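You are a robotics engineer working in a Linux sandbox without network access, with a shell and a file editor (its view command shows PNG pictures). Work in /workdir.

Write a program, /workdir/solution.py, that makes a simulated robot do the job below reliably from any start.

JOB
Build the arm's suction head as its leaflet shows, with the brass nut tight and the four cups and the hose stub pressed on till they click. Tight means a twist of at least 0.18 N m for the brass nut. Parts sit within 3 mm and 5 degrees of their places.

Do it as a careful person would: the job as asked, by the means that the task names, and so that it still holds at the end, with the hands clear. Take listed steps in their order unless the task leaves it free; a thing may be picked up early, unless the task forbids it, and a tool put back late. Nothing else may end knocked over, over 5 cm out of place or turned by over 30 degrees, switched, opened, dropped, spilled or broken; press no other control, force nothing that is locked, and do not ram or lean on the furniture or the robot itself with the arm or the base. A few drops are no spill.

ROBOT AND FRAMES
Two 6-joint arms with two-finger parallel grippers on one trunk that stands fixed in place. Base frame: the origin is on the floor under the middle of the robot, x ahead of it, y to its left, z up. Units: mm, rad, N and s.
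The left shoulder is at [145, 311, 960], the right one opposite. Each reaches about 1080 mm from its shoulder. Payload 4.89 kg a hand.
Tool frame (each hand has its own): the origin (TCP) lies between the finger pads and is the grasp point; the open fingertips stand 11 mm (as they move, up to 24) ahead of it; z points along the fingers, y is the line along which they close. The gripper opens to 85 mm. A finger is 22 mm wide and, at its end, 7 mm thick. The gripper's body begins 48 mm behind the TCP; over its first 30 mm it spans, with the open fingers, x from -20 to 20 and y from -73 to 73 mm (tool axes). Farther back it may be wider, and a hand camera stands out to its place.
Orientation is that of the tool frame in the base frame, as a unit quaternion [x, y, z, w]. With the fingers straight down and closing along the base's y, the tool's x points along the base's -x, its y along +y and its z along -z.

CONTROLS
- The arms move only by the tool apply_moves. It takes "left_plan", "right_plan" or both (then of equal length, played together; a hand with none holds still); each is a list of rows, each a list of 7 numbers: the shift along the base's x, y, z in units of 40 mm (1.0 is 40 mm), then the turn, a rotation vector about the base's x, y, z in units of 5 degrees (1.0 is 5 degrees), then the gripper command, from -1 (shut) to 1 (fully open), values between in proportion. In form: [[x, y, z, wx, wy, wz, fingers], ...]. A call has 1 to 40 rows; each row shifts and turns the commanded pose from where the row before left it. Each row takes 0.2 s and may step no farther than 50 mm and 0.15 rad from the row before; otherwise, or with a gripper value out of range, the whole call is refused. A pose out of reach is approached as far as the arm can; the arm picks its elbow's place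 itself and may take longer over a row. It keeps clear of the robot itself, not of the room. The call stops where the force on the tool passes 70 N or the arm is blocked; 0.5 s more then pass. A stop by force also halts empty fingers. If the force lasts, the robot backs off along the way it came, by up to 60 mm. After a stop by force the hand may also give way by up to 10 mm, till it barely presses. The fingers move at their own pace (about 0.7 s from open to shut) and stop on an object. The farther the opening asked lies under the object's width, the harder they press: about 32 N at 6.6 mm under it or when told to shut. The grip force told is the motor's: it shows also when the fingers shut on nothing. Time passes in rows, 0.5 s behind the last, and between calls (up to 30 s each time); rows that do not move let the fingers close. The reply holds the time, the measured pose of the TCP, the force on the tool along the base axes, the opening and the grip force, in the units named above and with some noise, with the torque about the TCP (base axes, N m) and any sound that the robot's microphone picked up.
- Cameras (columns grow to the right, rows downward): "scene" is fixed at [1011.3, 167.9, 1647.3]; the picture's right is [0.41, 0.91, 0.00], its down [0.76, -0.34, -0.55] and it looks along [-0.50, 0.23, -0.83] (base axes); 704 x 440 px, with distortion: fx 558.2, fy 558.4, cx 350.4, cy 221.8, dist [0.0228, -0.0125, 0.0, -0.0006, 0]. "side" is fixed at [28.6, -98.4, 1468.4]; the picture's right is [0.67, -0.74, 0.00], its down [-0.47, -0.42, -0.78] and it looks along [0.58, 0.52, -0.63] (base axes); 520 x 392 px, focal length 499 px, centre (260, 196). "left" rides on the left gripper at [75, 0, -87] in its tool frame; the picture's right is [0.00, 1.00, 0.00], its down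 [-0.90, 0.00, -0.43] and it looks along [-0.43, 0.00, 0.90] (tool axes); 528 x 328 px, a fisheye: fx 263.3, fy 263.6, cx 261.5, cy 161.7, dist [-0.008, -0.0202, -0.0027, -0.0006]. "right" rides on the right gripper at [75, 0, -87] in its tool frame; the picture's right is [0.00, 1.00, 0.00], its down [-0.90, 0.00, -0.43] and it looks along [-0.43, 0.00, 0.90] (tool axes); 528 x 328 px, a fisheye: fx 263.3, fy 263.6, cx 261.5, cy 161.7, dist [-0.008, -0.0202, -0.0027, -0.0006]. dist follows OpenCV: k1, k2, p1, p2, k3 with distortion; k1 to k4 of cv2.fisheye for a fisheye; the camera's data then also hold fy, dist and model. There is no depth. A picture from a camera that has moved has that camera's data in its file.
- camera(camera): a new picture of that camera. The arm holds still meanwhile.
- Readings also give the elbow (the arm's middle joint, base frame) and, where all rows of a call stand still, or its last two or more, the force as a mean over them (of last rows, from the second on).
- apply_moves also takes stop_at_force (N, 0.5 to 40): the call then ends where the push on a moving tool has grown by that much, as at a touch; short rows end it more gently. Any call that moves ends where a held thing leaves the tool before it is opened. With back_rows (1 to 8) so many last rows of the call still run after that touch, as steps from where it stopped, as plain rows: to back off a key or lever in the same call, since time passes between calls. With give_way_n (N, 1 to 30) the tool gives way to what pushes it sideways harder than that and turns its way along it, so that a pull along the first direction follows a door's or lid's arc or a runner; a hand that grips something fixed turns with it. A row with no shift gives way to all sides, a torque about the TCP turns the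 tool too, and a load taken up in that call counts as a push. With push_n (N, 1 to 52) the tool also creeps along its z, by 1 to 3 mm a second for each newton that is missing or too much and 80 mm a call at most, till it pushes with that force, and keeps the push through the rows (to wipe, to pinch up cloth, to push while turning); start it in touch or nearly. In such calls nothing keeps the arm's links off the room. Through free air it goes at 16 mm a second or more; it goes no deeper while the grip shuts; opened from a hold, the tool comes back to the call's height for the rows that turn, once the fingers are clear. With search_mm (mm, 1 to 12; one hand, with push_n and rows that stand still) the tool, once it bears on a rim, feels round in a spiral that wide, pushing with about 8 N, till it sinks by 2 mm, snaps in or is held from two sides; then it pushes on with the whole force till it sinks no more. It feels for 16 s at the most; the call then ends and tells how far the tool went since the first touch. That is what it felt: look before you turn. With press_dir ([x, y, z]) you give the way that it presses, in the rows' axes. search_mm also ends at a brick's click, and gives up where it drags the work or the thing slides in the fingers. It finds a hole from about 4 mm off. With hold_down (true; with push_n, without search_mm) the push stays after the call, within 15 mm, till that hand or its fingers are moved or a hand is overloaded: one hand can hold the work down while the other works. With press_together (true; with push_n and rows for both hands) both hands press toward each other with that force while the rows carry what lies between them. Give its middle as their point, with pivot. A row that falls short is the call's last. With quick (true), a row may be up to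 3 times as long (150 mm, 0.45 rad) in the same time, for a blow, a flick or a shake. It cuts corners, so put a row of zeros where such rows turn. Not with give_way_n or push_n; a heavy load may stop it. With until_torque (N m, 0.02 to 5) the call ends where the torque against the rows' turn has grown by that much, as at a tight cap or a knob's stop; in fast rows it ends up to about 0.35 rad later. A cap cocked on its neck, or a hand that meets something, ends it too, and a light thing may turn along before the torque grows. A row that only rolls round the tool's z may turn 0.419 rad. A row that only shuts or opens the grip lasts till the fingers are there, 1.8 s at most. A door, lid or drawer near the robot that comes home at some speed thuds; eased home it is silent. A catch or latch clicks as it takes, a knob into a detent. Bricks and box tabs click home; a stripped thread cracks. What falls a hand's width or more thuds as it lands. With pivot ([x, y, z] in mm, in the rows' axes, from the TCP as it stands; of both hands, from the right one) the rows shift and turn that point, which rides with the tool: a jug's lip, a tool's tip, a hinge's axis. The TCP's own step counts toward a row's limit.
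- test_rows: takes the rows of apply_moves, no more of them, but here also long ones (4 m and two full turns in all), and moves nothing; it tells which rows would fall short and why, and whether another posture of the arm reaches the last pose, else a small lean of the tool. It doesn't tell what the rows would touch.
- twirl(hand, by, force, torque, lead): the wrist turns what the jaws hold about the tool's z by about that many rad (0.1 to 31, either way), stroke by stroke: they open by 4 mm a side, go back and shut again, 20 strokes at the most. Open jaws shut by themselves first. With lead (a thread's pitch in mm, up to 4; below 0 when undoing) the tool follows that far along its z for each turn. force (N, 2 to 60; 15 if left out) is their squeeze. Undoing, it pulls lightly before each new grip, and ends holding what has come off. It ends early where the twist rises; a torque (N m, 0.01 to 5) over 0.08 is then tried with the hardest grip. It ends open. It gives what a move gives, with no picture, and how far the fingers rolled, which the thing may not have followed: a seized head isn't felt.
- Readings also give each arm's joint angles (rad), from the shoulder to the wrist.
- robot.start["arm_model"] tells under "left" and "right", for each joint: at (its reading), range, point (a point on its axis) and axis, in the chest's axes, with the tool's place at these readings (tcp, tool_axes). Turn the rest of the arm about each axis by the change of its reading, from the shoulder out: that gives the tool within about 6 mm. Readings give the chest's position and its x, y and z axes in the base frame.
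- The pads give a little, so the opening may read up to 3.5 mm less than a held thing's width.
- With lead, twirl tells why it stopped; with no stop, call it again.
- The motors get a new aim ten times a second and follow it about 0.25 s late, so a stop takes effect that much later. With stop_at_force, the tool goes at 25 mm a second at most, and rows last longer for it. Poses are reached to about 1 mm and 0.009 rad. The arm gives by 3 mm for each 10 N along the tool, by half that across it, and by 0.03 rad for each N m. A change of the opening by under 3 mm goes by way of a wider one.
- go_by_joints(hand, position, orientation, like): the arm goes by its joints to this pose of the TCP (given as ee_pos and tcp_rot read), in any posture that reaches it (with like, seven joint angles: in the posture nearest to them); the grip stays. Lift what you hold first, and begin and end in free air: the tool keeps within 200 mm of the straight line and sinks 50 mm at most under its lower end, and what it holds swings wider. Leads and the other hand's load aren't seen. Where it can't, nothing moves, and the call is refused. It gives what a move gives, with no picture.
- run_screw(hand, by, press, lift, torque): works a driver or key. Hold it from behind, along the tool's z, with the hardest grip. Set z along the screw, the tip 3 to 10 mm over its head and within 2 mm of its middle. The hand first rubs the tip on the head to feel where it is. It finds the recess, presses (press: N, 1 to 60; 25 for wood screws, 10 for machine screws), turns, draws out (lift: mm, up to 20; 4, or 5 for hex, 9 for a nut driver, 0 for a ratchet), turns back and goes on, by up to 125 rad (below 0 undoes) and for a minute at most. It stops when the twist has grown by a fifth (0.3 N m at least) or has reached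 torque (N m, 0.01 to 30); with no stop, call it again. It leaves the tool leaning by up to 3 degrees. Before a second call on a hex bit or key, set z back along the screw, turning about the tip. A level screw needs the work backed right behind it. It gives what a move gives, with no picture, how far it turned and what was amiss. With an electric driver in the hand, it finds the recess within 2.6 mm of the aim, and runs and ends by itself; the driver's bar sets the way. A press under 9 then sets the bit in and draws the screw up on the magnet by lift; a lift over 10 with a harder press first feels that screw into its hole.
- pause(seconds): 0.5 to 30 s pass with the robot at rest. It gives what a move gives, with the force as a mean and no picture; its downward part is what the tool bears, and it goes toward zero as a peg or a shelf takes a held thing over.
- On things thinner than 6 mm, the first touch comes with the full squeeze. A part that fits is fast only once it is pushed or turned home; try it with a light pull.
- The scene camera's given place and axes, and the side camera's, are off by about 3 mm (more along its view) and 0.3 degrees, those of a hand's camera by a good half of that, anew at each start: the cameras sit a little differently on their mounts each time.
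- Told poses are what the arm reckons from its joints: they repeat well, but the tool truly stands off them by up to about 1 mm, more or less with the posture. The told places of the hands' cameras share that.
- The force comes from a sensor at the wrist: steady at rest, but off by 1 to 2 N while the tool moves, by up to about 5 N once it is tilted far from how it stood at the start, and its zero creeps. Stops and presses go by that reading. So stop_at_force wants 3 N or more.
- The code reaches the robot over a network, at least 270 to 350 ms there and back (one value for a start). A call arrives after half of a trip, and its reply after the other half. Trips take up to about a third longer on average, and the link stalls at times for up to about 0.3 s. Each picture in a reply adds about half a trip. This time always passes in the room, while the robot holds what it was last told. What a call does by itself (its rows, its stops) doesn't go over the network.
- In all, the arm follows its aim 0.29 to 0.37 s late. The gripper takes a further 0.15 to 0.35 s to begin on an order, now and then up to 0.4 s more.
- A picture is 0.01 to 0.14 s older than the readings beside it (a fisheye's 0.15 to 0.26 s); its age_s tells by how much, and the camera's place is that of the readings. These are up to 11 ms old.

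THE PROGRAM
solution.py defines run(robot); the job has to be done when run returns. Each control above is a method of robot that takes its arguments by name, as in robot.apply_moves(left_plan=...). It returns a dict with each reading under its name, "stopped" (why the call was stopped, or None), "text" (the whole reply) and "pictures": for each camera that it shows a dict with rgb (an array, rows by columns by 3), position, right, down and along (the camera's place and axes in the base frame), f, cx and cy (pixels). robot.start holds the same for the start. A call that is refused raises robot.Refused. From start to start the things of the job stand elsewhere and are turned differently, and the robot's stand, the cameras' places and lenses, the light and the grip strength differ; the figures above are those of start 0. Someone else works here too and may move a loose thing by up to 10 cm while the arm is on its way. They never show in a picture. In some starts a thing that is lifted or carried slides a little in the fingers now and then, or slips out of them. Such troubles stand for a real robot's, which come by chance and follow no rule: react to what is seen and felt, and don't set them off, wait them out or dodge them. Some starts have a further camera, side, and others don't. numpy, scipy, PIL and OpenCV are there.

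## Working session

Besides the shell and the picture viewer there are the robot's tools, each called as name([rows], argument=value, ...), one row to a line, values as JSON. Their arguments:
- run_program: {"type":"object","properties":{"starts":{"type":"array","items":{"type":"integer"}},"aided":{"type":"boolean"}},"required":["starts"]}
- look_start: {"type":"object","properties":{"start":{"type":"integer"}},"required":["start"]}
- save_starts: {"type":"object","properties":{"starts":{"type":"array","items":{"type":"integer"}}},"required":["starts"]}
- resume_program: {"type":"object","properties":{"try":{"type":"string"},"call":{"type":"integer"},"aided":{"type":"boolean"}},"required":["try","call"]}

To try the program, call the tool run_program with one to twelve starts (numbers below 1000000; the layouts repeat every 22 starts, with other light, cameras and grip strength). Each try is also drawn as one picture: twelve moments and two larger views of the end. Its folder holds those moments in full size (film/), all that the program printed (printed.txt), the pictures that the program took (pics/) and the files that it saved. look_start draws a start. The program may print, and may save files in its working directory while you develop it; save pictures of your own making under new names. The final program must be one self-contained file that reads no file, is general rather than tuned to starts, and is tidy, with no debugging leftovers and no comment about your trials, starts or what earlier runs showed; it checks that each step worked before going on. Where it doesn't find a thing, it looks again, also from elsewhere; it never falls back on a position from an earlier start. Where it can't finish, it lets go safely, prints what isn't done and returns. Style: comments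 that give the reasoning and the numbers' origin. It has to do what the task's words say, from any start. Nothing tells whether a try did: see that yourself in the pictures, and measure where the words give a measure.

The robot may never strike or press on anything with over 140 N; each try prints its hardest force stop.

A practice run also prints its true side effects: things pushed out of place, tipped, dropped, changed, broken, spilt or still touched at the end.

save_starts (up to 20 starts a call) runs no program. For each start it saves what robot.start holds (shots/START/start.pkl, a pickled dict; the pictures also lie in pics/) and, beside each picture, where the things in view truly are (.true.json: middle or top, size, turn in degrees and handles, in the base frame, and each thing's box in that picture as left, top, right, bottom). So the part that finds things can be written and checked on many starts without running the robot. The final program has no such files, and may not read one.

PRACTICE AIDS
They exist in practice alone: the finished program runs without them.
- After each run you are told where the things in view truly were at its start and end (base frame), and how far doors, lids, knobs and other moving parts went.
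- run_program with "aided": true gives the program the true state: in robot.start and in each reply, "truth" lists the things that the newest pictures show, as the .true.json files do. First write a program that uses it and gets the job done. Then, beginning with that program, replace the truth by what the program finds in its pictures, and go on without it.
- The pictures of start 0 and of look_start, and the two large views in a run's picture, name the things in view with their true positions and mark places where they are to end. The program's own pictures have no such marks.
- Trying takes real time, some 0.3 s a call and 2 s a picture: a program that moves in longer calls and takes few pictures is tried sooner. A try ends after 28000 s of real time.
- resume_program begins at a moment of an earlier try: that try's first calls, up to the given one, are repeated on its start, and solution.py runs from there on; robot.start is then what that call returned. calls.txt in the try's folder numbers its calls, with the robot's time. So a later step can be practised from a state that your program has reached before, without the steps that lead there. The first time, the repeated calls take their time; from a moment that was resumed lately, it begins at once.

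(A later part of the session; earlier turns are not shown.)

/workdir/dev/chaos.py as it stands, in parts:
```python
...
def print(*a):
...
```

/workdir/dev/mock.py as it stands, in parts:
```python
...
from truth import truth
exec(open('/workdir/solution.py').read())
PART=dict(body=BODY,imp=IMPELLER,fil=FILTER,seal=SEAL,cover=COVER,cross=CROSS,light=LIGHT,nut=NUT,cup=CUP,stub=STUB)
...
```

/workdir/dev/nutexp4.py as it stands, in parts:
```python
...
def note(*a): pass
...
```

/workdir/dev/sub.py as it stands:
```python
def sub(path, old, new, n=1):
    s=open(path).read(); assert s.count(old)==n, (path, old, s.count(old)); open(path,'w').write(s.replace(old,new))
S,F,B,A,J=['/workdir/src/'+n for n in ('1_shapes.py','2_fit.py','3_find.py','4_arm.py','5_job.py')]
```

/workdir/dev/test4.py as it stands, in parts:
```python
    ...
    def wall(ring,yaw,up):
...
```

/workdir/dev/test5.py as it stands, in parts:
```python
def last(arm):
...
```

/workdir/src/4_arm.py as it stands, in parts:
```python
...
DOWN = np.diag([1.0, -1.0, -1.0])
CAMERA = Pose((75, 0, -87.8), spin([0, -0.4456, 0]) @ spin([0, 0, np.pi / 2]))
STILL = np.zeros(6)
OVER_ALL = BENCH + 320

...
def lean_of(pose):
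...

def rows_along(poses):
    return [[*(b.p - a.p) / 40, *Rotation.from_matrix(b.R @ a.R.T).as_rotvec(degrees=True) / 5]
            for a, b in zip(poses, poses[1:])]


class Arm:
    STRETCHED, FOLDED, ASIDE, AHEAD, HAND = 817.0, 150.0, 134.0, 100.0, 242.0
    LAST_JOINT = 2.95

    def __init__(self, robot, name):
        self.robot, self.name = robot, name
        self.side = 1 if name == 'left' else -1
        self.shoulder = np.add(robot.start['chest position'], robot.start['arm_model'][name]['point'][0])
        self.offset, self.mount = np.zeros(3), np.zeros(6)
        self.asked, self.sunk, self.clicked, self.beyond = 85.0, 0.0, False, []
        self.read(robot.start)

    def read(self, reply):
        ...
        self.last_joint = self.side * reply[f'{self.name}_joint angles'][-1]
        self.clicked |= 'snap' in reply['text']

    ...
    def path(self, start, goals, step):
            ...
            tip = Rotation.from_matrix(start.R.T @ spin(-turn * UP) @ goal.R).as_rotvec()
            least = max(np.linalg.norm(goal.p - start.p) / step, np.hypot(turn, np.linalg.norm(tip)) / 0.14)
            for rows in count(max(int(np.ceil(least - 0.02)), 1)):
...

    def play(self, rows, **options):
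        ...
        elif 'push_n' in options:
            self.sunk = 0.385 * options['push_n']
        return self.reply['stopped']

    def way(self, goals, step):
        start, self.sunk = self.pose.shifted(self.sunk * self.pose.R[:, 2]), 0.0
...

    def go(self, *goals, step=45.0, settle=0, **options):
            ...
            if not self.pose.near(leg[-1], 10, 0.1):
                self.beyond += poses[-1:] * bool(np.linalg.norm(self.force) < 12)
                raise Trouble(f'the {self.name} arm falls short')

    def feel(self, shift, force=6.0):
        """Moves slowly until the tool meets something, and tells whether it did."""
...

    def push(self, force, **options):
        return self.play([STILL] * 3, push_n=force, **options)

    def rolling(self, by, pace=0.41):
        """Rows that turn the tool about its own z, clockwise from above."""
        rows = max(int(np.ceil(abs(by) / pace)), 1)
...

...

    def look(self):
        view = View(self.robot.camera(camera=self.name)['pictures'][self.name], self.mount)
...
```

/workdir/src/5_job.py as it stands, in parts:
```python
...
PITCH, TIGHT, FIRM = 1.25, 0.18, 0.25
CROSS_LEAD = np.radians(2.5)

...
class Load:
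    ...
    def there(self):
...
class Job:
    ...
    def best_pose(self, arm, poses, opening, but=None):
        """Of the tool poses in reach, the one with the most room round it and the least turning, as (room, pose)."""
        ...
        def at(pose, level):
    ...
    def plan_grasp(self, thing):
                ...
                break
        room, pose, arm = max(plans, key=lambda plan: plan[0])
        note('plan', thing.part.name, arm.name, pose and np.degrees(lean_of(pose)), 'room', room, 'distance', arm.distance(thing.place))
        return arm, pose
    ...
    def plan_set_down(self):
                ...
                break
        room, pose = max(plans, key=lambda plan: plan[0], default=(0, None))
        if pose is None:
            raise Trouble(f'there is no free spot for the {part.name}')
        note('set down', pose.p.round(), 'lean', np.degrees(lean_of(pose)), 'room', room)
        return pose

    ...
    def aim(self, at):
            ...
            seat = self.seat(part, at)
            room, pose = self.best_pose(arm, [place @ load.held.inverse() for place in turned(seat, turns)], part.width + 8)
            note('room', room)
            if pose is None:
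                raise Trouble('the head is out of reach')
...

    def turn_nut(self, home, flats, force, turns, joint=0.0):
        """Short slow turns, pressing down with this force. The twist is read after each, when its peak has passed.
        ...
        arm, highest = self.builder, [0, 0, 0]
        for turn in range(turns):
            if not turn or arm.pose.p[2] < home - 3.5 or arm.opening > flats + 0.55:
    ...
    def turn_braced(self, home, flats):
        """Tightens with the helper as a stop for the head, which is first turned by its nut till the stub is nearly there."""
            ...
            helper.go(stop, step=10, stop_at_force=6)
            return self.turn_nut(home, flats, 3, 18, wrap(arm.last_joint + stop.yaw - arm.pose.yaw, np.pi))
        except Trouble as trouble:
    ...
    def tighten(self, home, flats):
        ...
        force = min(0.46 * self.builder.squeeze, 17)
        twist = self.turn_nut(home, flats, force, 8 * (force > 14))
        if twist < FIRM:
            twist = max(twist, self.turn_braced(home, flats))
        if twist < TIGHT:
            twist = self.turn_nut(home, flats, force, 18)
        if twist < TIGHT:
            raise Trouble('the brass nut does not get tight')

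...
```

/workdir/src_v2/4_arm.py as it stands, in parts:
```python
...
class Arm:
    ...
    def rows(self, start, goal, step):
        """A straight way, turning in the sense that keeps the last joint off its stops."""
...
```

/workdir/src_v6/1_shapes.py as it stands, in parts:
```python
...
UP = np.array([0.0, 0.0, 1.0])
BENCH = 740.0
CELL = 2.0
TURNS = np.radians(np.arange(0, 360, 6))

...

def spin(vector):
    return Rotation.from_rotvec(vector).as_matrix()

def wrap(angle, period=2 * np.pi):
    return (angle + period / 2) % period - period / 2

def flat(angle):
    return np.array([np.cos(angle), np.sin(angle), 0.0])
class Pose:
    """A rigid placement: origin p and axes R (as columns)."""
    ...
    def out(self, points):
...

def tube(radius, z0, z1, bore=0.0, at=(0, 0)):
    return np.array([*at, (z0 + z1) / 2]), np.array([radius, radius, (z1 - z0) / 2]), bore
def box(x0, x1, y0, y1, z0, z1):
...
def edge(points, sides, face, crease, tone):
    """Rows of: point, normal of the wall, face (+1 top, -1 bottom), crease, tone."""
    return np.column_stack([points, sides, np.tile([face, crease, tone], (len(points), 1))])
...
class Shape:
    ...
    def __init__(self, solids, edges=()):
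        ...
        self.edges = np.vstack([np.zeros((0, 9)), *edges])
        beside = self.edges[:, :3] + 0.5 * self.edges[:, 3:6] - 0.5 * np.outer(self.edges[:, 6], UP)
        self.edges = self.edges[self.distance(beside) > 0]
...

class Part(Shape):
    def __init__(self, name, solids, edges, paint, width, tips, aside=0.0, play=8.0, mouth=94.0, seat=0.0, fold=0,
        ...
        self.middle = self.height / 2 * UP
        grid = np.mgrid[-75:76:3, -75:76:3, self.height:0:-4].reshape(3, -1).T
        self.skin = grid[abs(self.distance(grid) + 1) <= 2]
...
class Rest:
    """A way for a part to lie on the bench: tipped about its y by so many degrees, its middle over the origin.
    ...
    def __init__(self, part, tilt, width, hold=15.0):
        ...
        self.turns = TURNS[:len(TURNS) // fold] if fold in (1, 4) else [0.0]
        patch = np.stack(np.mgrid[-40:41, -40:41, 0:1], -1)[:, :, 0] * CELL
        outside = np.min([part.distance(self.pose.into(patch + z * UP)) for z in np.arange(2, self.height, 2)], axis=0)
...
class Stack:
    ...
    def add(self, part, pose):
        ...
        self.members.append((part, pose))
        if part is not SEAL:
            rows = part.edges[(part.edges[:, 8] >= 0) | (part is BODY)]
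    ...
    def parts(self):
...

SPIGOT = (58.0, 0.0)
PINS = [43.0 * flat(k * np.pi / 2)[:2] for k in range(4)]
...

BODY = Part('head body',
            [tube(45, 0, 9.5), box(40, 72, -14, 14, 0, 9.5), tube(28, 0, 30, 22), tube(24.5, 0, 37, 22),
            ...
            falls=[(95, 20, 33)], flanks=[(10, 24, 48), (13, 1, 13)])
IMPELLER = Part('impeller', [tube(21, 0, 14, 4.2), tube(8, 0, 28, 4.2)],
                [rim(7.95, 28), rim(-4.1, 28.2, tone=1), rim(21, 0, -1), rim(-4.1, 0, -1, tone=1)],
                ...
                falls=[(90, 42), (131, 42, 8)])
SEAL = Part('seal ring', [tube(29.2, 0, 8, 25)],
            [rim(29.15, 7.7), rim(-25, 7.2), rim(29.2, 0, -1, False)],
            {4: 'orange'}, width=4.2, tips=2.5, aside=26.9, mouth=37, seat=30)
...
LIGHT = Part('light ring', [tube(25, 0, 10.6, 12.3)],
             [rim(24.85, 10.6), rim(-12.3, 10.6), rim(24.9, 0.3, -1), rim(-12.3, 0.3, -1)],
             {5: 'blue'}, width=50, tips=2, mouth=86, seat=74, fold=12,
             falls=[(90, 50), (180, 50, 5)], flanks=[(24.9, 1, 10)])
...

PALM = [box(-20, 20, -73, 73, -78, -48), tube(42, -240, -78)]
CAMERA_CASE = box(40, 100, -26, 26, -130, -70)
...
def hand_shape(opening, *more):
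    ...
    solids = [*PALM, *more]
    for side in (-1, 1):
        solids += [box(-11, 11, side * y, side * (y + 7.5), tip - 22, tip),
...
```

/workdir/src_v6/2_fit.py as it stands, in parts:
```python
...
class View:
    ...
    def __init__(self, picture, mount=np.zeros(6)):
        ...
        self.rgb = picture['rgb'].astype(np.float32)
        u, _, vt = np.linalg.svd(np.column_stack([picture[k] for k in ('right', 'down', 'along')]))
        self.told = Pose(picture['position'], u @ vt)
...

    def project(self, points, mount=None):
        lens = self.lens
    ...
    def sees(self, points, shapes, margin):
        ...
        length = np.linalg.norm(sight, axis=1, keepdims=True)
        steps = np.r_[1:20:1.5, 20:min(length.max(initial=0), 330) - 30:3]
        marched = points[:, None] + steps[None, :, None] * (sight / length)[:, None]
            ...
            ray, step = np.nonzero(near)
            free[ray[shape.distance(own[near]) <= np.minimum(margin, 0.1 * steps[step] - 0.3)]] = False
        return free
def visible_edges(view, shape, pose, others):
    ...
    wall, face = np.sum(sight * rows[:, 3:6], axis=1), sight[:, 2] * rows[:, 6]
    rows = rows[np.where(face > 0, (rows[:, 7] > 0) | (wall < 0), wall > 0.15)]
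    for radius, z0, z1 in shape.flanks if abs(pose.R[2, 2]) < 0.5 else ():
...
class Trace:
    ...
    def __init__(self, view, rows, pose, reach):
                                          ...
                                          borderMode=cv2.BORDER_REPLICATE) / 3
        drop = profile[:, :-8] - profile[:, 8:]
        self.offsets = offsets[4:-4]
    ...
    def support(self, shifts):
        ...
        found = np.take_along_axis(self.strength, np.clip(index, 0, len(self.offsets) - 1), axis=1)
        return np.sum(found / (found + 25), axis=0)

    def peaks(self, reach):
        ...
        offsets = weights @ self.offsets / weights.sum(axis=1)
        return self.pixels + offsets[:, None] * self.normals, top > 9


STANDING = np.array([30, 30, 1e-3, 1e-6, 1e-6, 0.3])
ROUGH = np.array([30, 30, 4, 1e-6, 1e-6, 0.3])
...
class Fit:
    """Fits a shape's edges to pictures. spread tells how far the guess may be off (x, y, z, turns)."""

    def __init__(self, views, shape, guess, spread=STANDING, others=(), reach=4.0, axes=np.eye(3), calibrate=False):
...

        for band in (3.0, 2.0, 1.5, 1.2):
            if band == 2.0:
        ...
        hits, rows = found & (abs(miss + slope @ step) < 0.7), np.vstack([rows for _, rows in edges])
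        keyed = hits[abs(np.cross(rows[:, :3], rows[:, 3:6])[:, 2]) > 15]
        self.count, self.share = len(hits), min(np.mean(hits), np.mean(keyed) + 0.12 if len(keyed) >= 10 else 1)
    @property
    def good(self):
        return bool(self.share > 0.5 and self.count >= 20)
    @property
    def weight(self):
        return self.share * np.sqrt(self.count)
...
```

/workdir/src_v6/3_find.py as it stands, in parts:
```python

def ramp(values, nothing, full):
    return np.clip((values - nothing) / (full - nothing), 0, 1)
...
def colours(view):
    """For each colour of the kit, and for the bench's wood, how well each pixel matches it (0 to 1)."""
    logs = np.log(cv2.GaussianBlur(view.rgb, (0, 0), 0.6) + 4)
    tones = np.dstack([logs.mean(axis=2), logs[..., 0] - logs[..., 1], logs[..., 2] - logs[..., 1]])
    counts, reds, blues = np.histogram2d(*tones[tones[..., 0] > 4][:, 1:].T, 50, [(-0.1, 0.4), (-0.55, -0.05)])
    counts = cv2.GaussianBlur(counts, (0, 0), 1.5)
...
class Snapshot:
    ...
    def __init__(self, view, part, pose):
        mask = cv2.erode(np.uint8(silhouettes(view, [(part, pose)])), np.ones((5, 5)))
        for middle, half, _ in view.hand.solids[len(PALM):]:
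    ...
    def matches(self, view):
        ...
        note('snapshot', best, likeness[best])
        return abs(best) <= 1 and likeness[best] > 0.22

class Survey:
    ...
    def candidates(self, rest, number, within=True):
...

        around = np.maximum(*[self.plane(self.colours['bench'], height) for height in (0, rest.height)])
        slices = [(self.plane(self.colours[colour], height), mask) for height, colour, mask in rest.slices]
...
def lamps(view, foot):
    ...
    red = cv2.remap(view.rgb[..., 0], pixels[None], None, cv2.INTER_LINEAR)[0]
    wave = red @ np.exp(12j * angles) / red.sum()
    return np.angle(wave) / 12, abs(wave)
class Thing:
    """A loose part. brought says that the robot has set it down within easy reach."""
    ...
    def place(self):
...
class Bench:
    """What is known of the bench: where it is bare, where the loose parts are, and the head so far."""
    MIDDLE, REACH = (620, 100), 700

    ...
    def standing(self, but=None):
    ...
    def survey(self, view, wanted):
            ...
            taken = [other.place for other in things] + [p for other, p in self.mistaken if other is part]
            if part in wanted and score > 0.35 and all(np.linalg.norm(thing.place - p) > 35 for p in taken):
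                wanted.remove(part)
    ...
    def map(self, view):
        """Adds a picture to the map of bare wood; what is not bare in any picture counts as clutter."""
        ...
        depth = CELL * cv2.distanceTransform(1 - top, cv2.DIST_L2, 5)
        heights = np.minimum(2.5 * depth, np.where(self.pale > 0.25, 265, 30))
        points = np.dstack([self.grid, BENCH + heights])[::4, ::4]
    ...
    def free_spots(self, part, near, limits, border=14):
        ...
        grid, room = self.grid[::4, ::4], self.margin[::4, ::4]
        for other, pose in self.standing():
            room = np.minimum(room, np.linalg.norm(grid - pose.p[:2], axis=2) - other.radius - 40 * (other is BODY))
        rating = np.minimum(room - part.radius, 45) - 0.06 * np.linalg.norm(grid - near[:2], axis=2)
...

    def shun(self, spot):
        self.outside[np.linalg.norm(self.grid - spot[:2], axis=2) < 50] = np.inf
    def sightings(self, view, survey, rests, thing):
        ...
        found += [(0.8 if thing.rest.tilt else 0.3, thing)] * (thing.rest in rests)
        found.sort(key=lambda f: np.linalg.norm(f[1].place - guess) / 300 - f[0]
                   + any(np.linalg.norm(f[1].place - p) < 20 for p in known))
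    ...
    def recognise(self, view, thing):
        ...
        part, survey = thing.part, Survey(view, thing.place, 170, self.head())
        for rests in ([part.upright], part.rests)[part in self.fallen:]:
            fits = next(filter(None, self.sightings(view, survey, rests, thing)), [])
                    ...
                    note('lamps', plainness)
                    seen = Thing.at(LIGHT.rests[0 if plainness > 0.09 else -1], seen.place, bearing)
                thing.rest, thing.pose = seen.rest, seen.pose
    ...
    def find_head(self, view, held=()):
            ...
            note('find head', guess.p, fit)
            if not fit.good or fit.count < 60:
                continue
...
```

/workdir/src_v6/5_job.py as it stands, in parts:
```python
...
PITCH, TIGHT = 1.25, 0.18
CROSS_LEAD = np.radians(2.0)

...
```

```bash
cd /workdir; cat > /tmp/e.py <<'EOF'
exec(open('/workdir/dev/sub.py').read())
sub(J,'''        twist = self.turn_nut(home, flats, force, 8 * (force > 14))
        if twist < FIRM:
            twist = max(twist, self.turn_braced(home, flats))
        if twist < TIGHT:
            twist = self.turn_nut(home, flats, force, 18)
        if twist < TIGHT:
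''','''        if self.turn_braced(home, flats) < TIGHT and self.turn_nut(home, flats, force) < TIGHT:
''')
sub(J,"def turn_nut(self, home, flats, force, turns, joint=0.0):","def turn_nut(self, home, flats, force, joint=0.0):")
sub(J,"for turn in range(turns):","for turn in range(18):")
sub(J,"self.turn_nut(home, flats, 3, 18, wrap","self.turn_nut(home, flats, 3, wrap")
sub(J,"CROSS_LEAD = np.radians(2.5)","CROSS_LEAD = np.radians(2.0)")
sub(J,'''        room, pose, arm = max(plans, key=lambda plan: plan[0])
        note('plan', thing.part.name, arm.name, pose and np.degrees(lean_of(pose)), 'room', room,''','''        _, pose, arm = max(plans, key=lambda plan: plan[0])
        note('plan', thing.part.name, arm.name, pose and np.degrees(lean_of(pose)), 'room', _,''')
sub(J,'''        room, pose = max(plans, key=lambda plan: plan[0], default=(0, None))''','''        _, pose = max(plans, key=lambda plan: plan[0], default=(0, None))''')
sub(J,"np.degrees(lean_of(pose)), 'room', room)\n        return pose","np.degrees(lean_of(pose)), 'room', _)\n        return pose")
sub(J,'''            room, pose = self.best_pose(arm, [place @''','''            _, pose = self.best_pose(arm, [place @''')
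sub(J,"            note('room', room)\n","            note('room', _)\n")
EOF
python /tmp/e.py; rm -rf src_v6; cp -r src src_v6
cat > dev/final.py <<'EOF'
# builds the final solution.py (no notes, no debug harness); with a folder name, compares the code with that version
import sys,re,ast,glob
def text(d): return re.sub(r'(?m)^ *note\(.*\n','',''.join(open(f).read() for f in sorted(glob.glob(f'/workdir/{d}/[1-5]_*.py'))))
def code(s):
    t=ast.parse(s)
    for n in ast.walk(t):
        if isinstance(n,(ast.Module,ast.ClassDef,ast.FunctionDef)) and ast.get_docstring(n): n.body=n.body[1:]
    return ast.dump(t)
s=text('src')
if len(sys.argv)>1: print('same code:',code(s)==code(text(sys.argv[1])))
else: open('/workdir/solution.py','w').write(s)
print(s.count('\n'),'lines; longest',max(map(len,s.split('\n'))))
EOF
cat > /tmp/c1.py <<'EOF'
exec(open('/workdir/dev/sub.py').read())
def before(path, anchor, comment):
    s=open(path).read(); assert s.count(anchor)==1,(anchor,s.count(anchor))
    i=s.rfind('\n',0,s.index(anchor))+1; pad=s[i:len(s)-len(s[i:].lstrip(' '))]
    open(path,'w').write(s[:i]+''.join(f'{pad}# {l}\n' for l in comment.split('\n'))+s[i:])
def doc(path, anchor, words):
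    s=open(path).read(); assert s.count(anchor)==1,(anchor,s.count(anchor))
    i=s.rfind('\n',0,s.index(anchor))+1; pad=s[i:len(s)-len(s[i:].lstrip(' '))]+'    '
    j=s.index(':\n',i)+2; extra='\n'*(s[i:].startswith('class') and not s[j:].startswith('\n'))
    open(path,'w').write(s[:j]+pad+'"""'+words.replace('\n','\n'+pad)+'"""\n'+extra+s[j:])
EOF
cat > /tmp/c2.py <<'EOF'
exec(open('/tmp/c1.py').read())
s=open(S).read()
open(S,'w').write('''"""Builds the suction head in the order of its leaflet.

The head body stands on the bench. The hose stub clicks onto the spigot on its lug. Over its shaft go the impeller,
the seal ring, the pleated filter, the filter cover, the nozzle cross (one arm over the lug), the light ring (a lamp
over each arm) and the brass nut. The four cups click onto the pins of the cross.

Seeing: the scene camera finds each part roughly by its colour and footprint. A hand camera then measures it by
fitting a model's edges to the picture, and in the same way measures the head and the part in the fingers together.
Moving: one arm, the builder, fits all the parts. The other, the helper, hands over those that the builder cannot take
and keeps the head from turning while the nut is tightened. Whatever touches something moves by feel.
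Checking: every step is checked by force, sound and a picture. One that fails is begun afresh from what is then seen.

Units are mm, rad and N, in the base frame. A part's own frame has its origin in the middle of its lower face, z up.
"""
'''+s)
before(S,"BENCH = 740.0","Height of the bench top, as the fingertips feel it.")
before(S,"CELL = 2.0","Maps have cells of about one pixel of the scene camera (1.1 m away, focal length 560 px).")
before(S,"TURNS = np.radians","First guesses of a part's turn. Half a step moves the body's lug by under 4 mm, which a fit still catches.")
before(S,"def spin(vector)","---------------------------------------------------------------- geometry\n@@")
doc(S,"def wrap(angle","The equivalent angle nearest to zero.")
doc(S,"def flat(angle","The level unit vector with this bearing.")
doc(S,"def tube(radius","An upright round solid, as (middle, half sizes, radius of the bore). A box has None for a bore.")
sub(S,'"""Rows of: point, normal of the wall, face (+1 top, -1 bottom), crease, tone."""','''"""Rows of: point, normal of the wall, face (+1 top, -1 bottom), crease (it shows also where wall and face are both
    in view), tone (+1 if the solid is brighter than what lies beyond the edge, -1 if darker, 0 if either)."""''')
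before(S,"beside = self.edges","An edge is left out where another solid covers it.")
doc(S,"class Part(Shape)","""A part of the kit.
paint: its colour at some heights.
width, tips, aside: it is gripped across this width, the fingertips this high up it and this far off its axis.
play: how much wider the fingers open to let go of it.
mouth, seat: the height of its foot over the bench where it meets its shaft, spigot or pin, and when it is home.
fold: in how many turned positions it looks and fits alike (0 if in all).
falls: how it can lie when it has fallen over, as the arguments of Rest.
flanks: its round walls, as (radius, from, to).""")
before(S,"grid = np.mgrid[-75:76:3","The skin is a cloud of surface points, some 3 mm apart, for reckoning clearances and outlines.")
before(S,"patch = np.stack(np.mgrid[-40:41","For finding it: a band 4 to 8 mm round its footprint, and level slices through it with their colours.")
before(S,"if part is not SEAL:","The seal ring sits with play, and a dark edge needs the bright bench behind it.")
before(S,"SPIGOT = (58.0, 0.0)","""---------------------------------------------------------------- the kit and the hand
@@
The kit's sizes are measured with the hand cameras and, across the grips, with the fingers. A seat is the sum of the
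heights under it. The fingertips go as low as the part's seat on the head leaves room for.""")
before(S,"BODY = Part(","Base plate, lug, collar, neck, shaft and spigot. It is carried by its shaft.")
before(S,"IMPELLER = Part(","It is held by its hub, as the fingers have to follow it into the body's neck, 44 mm wide.")
before(S,"SEAL = Part(","Rubber, so it is pinched by its wall to stay round.")
before(S,"PALM = [box(","The gripper's body as the robot's description gives it, and a case round the hand camera's given place.")
before(S,"for side in (-1, 1):","Each finger: the pad, the link behind it, and the knuckle that stands out to the side.")

before(F,"u, _, vt = np.linalg.svd","The told axes are rounded, so they are made square again.")
doc(F,"def project(self","Pixels of points, by OpenCV's lens models. Far outside the picture these fold back, hence the caps.")
before(F,"steps = np.r_[1:20","Steps finer than the thinnest wall. Nothing in the way is farther than 300 mm from what is looked at.")
before(F,"free[ray[shape.distance","The margin grows from nothing, since a point lies on its own shape.")
before(F,"rows = rows[np.where(face > 0","An edge of a face in view shows as a crease or an outline; that of a hidden face only at the foot of a seen wall.")
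before(F,"drop = profile[:, :-8]","The change of colour over 2 px, about the blur of an edge; it counts only if it has the expected tone.")
before(F,"return np.sum(found / (found + 25)","Strong edges count little more than fair ones (25 grey levels), so that a glint cannot win.")
before(F,"return self.pixels + offsets[:, None]","A change of under 9 grey levels may be grain.")
before(F,"STANDING = np.array","How far a guess may be off in x, y, z and in its turns about them: for a part that stands on the bench, and for\none whose height is left free. Then the same for a hand camera on its mount, from the robot's description.")
sub(F,'''"""Fits a shape's edges to pictures. spread tells how far the guess may be off (x, y, z, turns)."""''','''"""Fits a shape's edges to pictures. spread tells how far the guess may be off along and about the given axes, and
    reach how far round it the outline is first searched for. With calibrate, the camera's mount is fitted too.
    The result is pose, with the count of the edge points that should show and the share of them that was found."""''')
before(F,"for band in (3.0, 2.0","Edges are looked for in an ever narrower band (px), each time followed by a robust least-squares step.")
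before(F,"keyed = hits[abs(","Round edges match in any turn, so those that tell the turn must be found nearly as well as the rest.")
doc(F,"def good(self)","Most of the outline is there, which the wood's grain and other parts do not give by chance.")
doc(F,"def weight(self)","For choosing between fits: a long outline is better evidence than a short one.")

before(B,"def ramp(values","---------------------------------------------------------------- finding\n@@")
sub(B,'''how well each pixel matches it (0 to 1)."""''','''how well each pixel matches it (0 to 1).
    Colours are taken as log ratios to the wood nearby, which cancels the light and the camera's cast. The limits lie
    midway between the ratios of the wood and of the parts' paints."""''')
before(B,"counts, reds, blues = np.histogram2d","The wood's tint is a common one among bright, warm pixels: of those, the yellowest (the others are walls and floor).")
before(B,"mask = cv2.erode(np.uint8(silhouettes","The fingers never move in the picture, so they are left out.")
before(B,"return abs(best) <= 1","One row is about 0.5 mm at the fingers. The background changes as the hand moves, so a modest likeness will do.")
before(B,"around = np.maximum(*[self.plane","The score is the share of bare wood round the part times the mean match of its slices.")
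before(B,"wave = red @ np.exp(12j","The lamps lie on a circle of 19 mm. White differs most from the ring's blue in red.")
before(B,"MIDDLE, REACH = (620, 100), 700","The square that is mapped takes in all that either arm can reach ahead of the robot.")
sub(B,'''"""What is known of the bench: where it is bare, where the loose parts are, and the head so far."""''','''"""What is known of the bench: where it is bare, where the loose parts are, and the head so far.
    mistaken lists places where a part was looked for in vain, and fallen the parts that may have tipped over."""''')
before(B,"if part in wanted and score > 0.35","The bar is low, as the hand camera checks each find. Two finds within 35 mm are one thing.")
before(B,"heights = np.minimum(2.5 * depth","One picture does not tell heights, so clutter is taken to rise steeply from its edge: where it is pale,\nto the 265 mm of a standing leaflet, elsewhere to the 30 mm of small parts.")
before(B,"for other, pose in self.standing():\n            room","The head keeps 40 mm more round it, for the hand that works there. 45 mm round a part is ample for fingers.")
doc(B,"def shun(self","Nothing more is set down here.")
before(B,"found.sort(key=lambda f: np.linalg.norm","Nearer finds come first, and those that are known as another thing last.")
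before(B,"for rests in ([part.upright], part.rests)","A clear fit standing upright settles it; else all the rests compete, with a tenth more for the one expected.")
before(B,"seen = Thing.at(LIGHT.rests","Only its upper face has lamps, which make the red vary by well over a tenth.")
before(B,"if not fit.good or fit.count < 60","A head in view shows over 150 edge points. On a small scrap of it, some turn always fits.")

before(A,"CAMERA = Pose((75","The hand camera in the tool frame, as the pictures' data give it.")
before(A,"OVER_ALL = BENCH + 320","At this height of the TCP the fingertips pass 30 mm over a standing leaflet.")
doc(A,"def rows_along(poses","Rows for apply_moves, less the fingers: in its units of 40 mm and 5 degrees.")
sub(A,"class Arm:\n",'''class Arm:
    """One arm. offset is how far the TCP stands off its told place by the camera's data, and mount the camera's own
    error. beyond lists poses that the arm turned out not to reach."""

    # From the arm model: the span of upper arm and forearm, stretched (425 + 392) and with the elbow folded to its
    # stop, then the wrist's offsets aside and ahead, and its distance from the TCP.
''')
before(A,"LAST_JOINT = 2.95","The last joint goes to 2.96 rad either way.")
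before(A,"self.clicked |= 'snap'","The reply tells of a click that the microphone picked up as a snap.")
before(A,"least = max(np.linalg.norm(goal.p","A row may go 50 mm and 0.15 rad.")
before(A,"self.sunk = 0.385","After a push the aim lies deeper than the tool by the give of the arm (0.3 mm/N) and of the pads.")
doc(A,"def way(self","The path from the arm's present aim, which the rows of a call count from.")
before(A,"self.beyond += poses[-1:]","With no force on the tool, it is the arm's own limit.")
doc(A,"def push(self","Presses along the fingers with this force.")
sub(A,'clockwise from above."""','clockwise from above. Such a row may turn 0.419 rad."""')
doc(A,"def look(self)","A picture by the hand's camera, which knows where the fingers are in it.")
for p in (S,B): 
    s=open(p).read().replace('# @@\n','\n'); open(p,'w').write(s)
EOF
python /tmp/c2.py; python dev/final.py src_v6
```

```text
same code: True
1692 lines; longest 134
```

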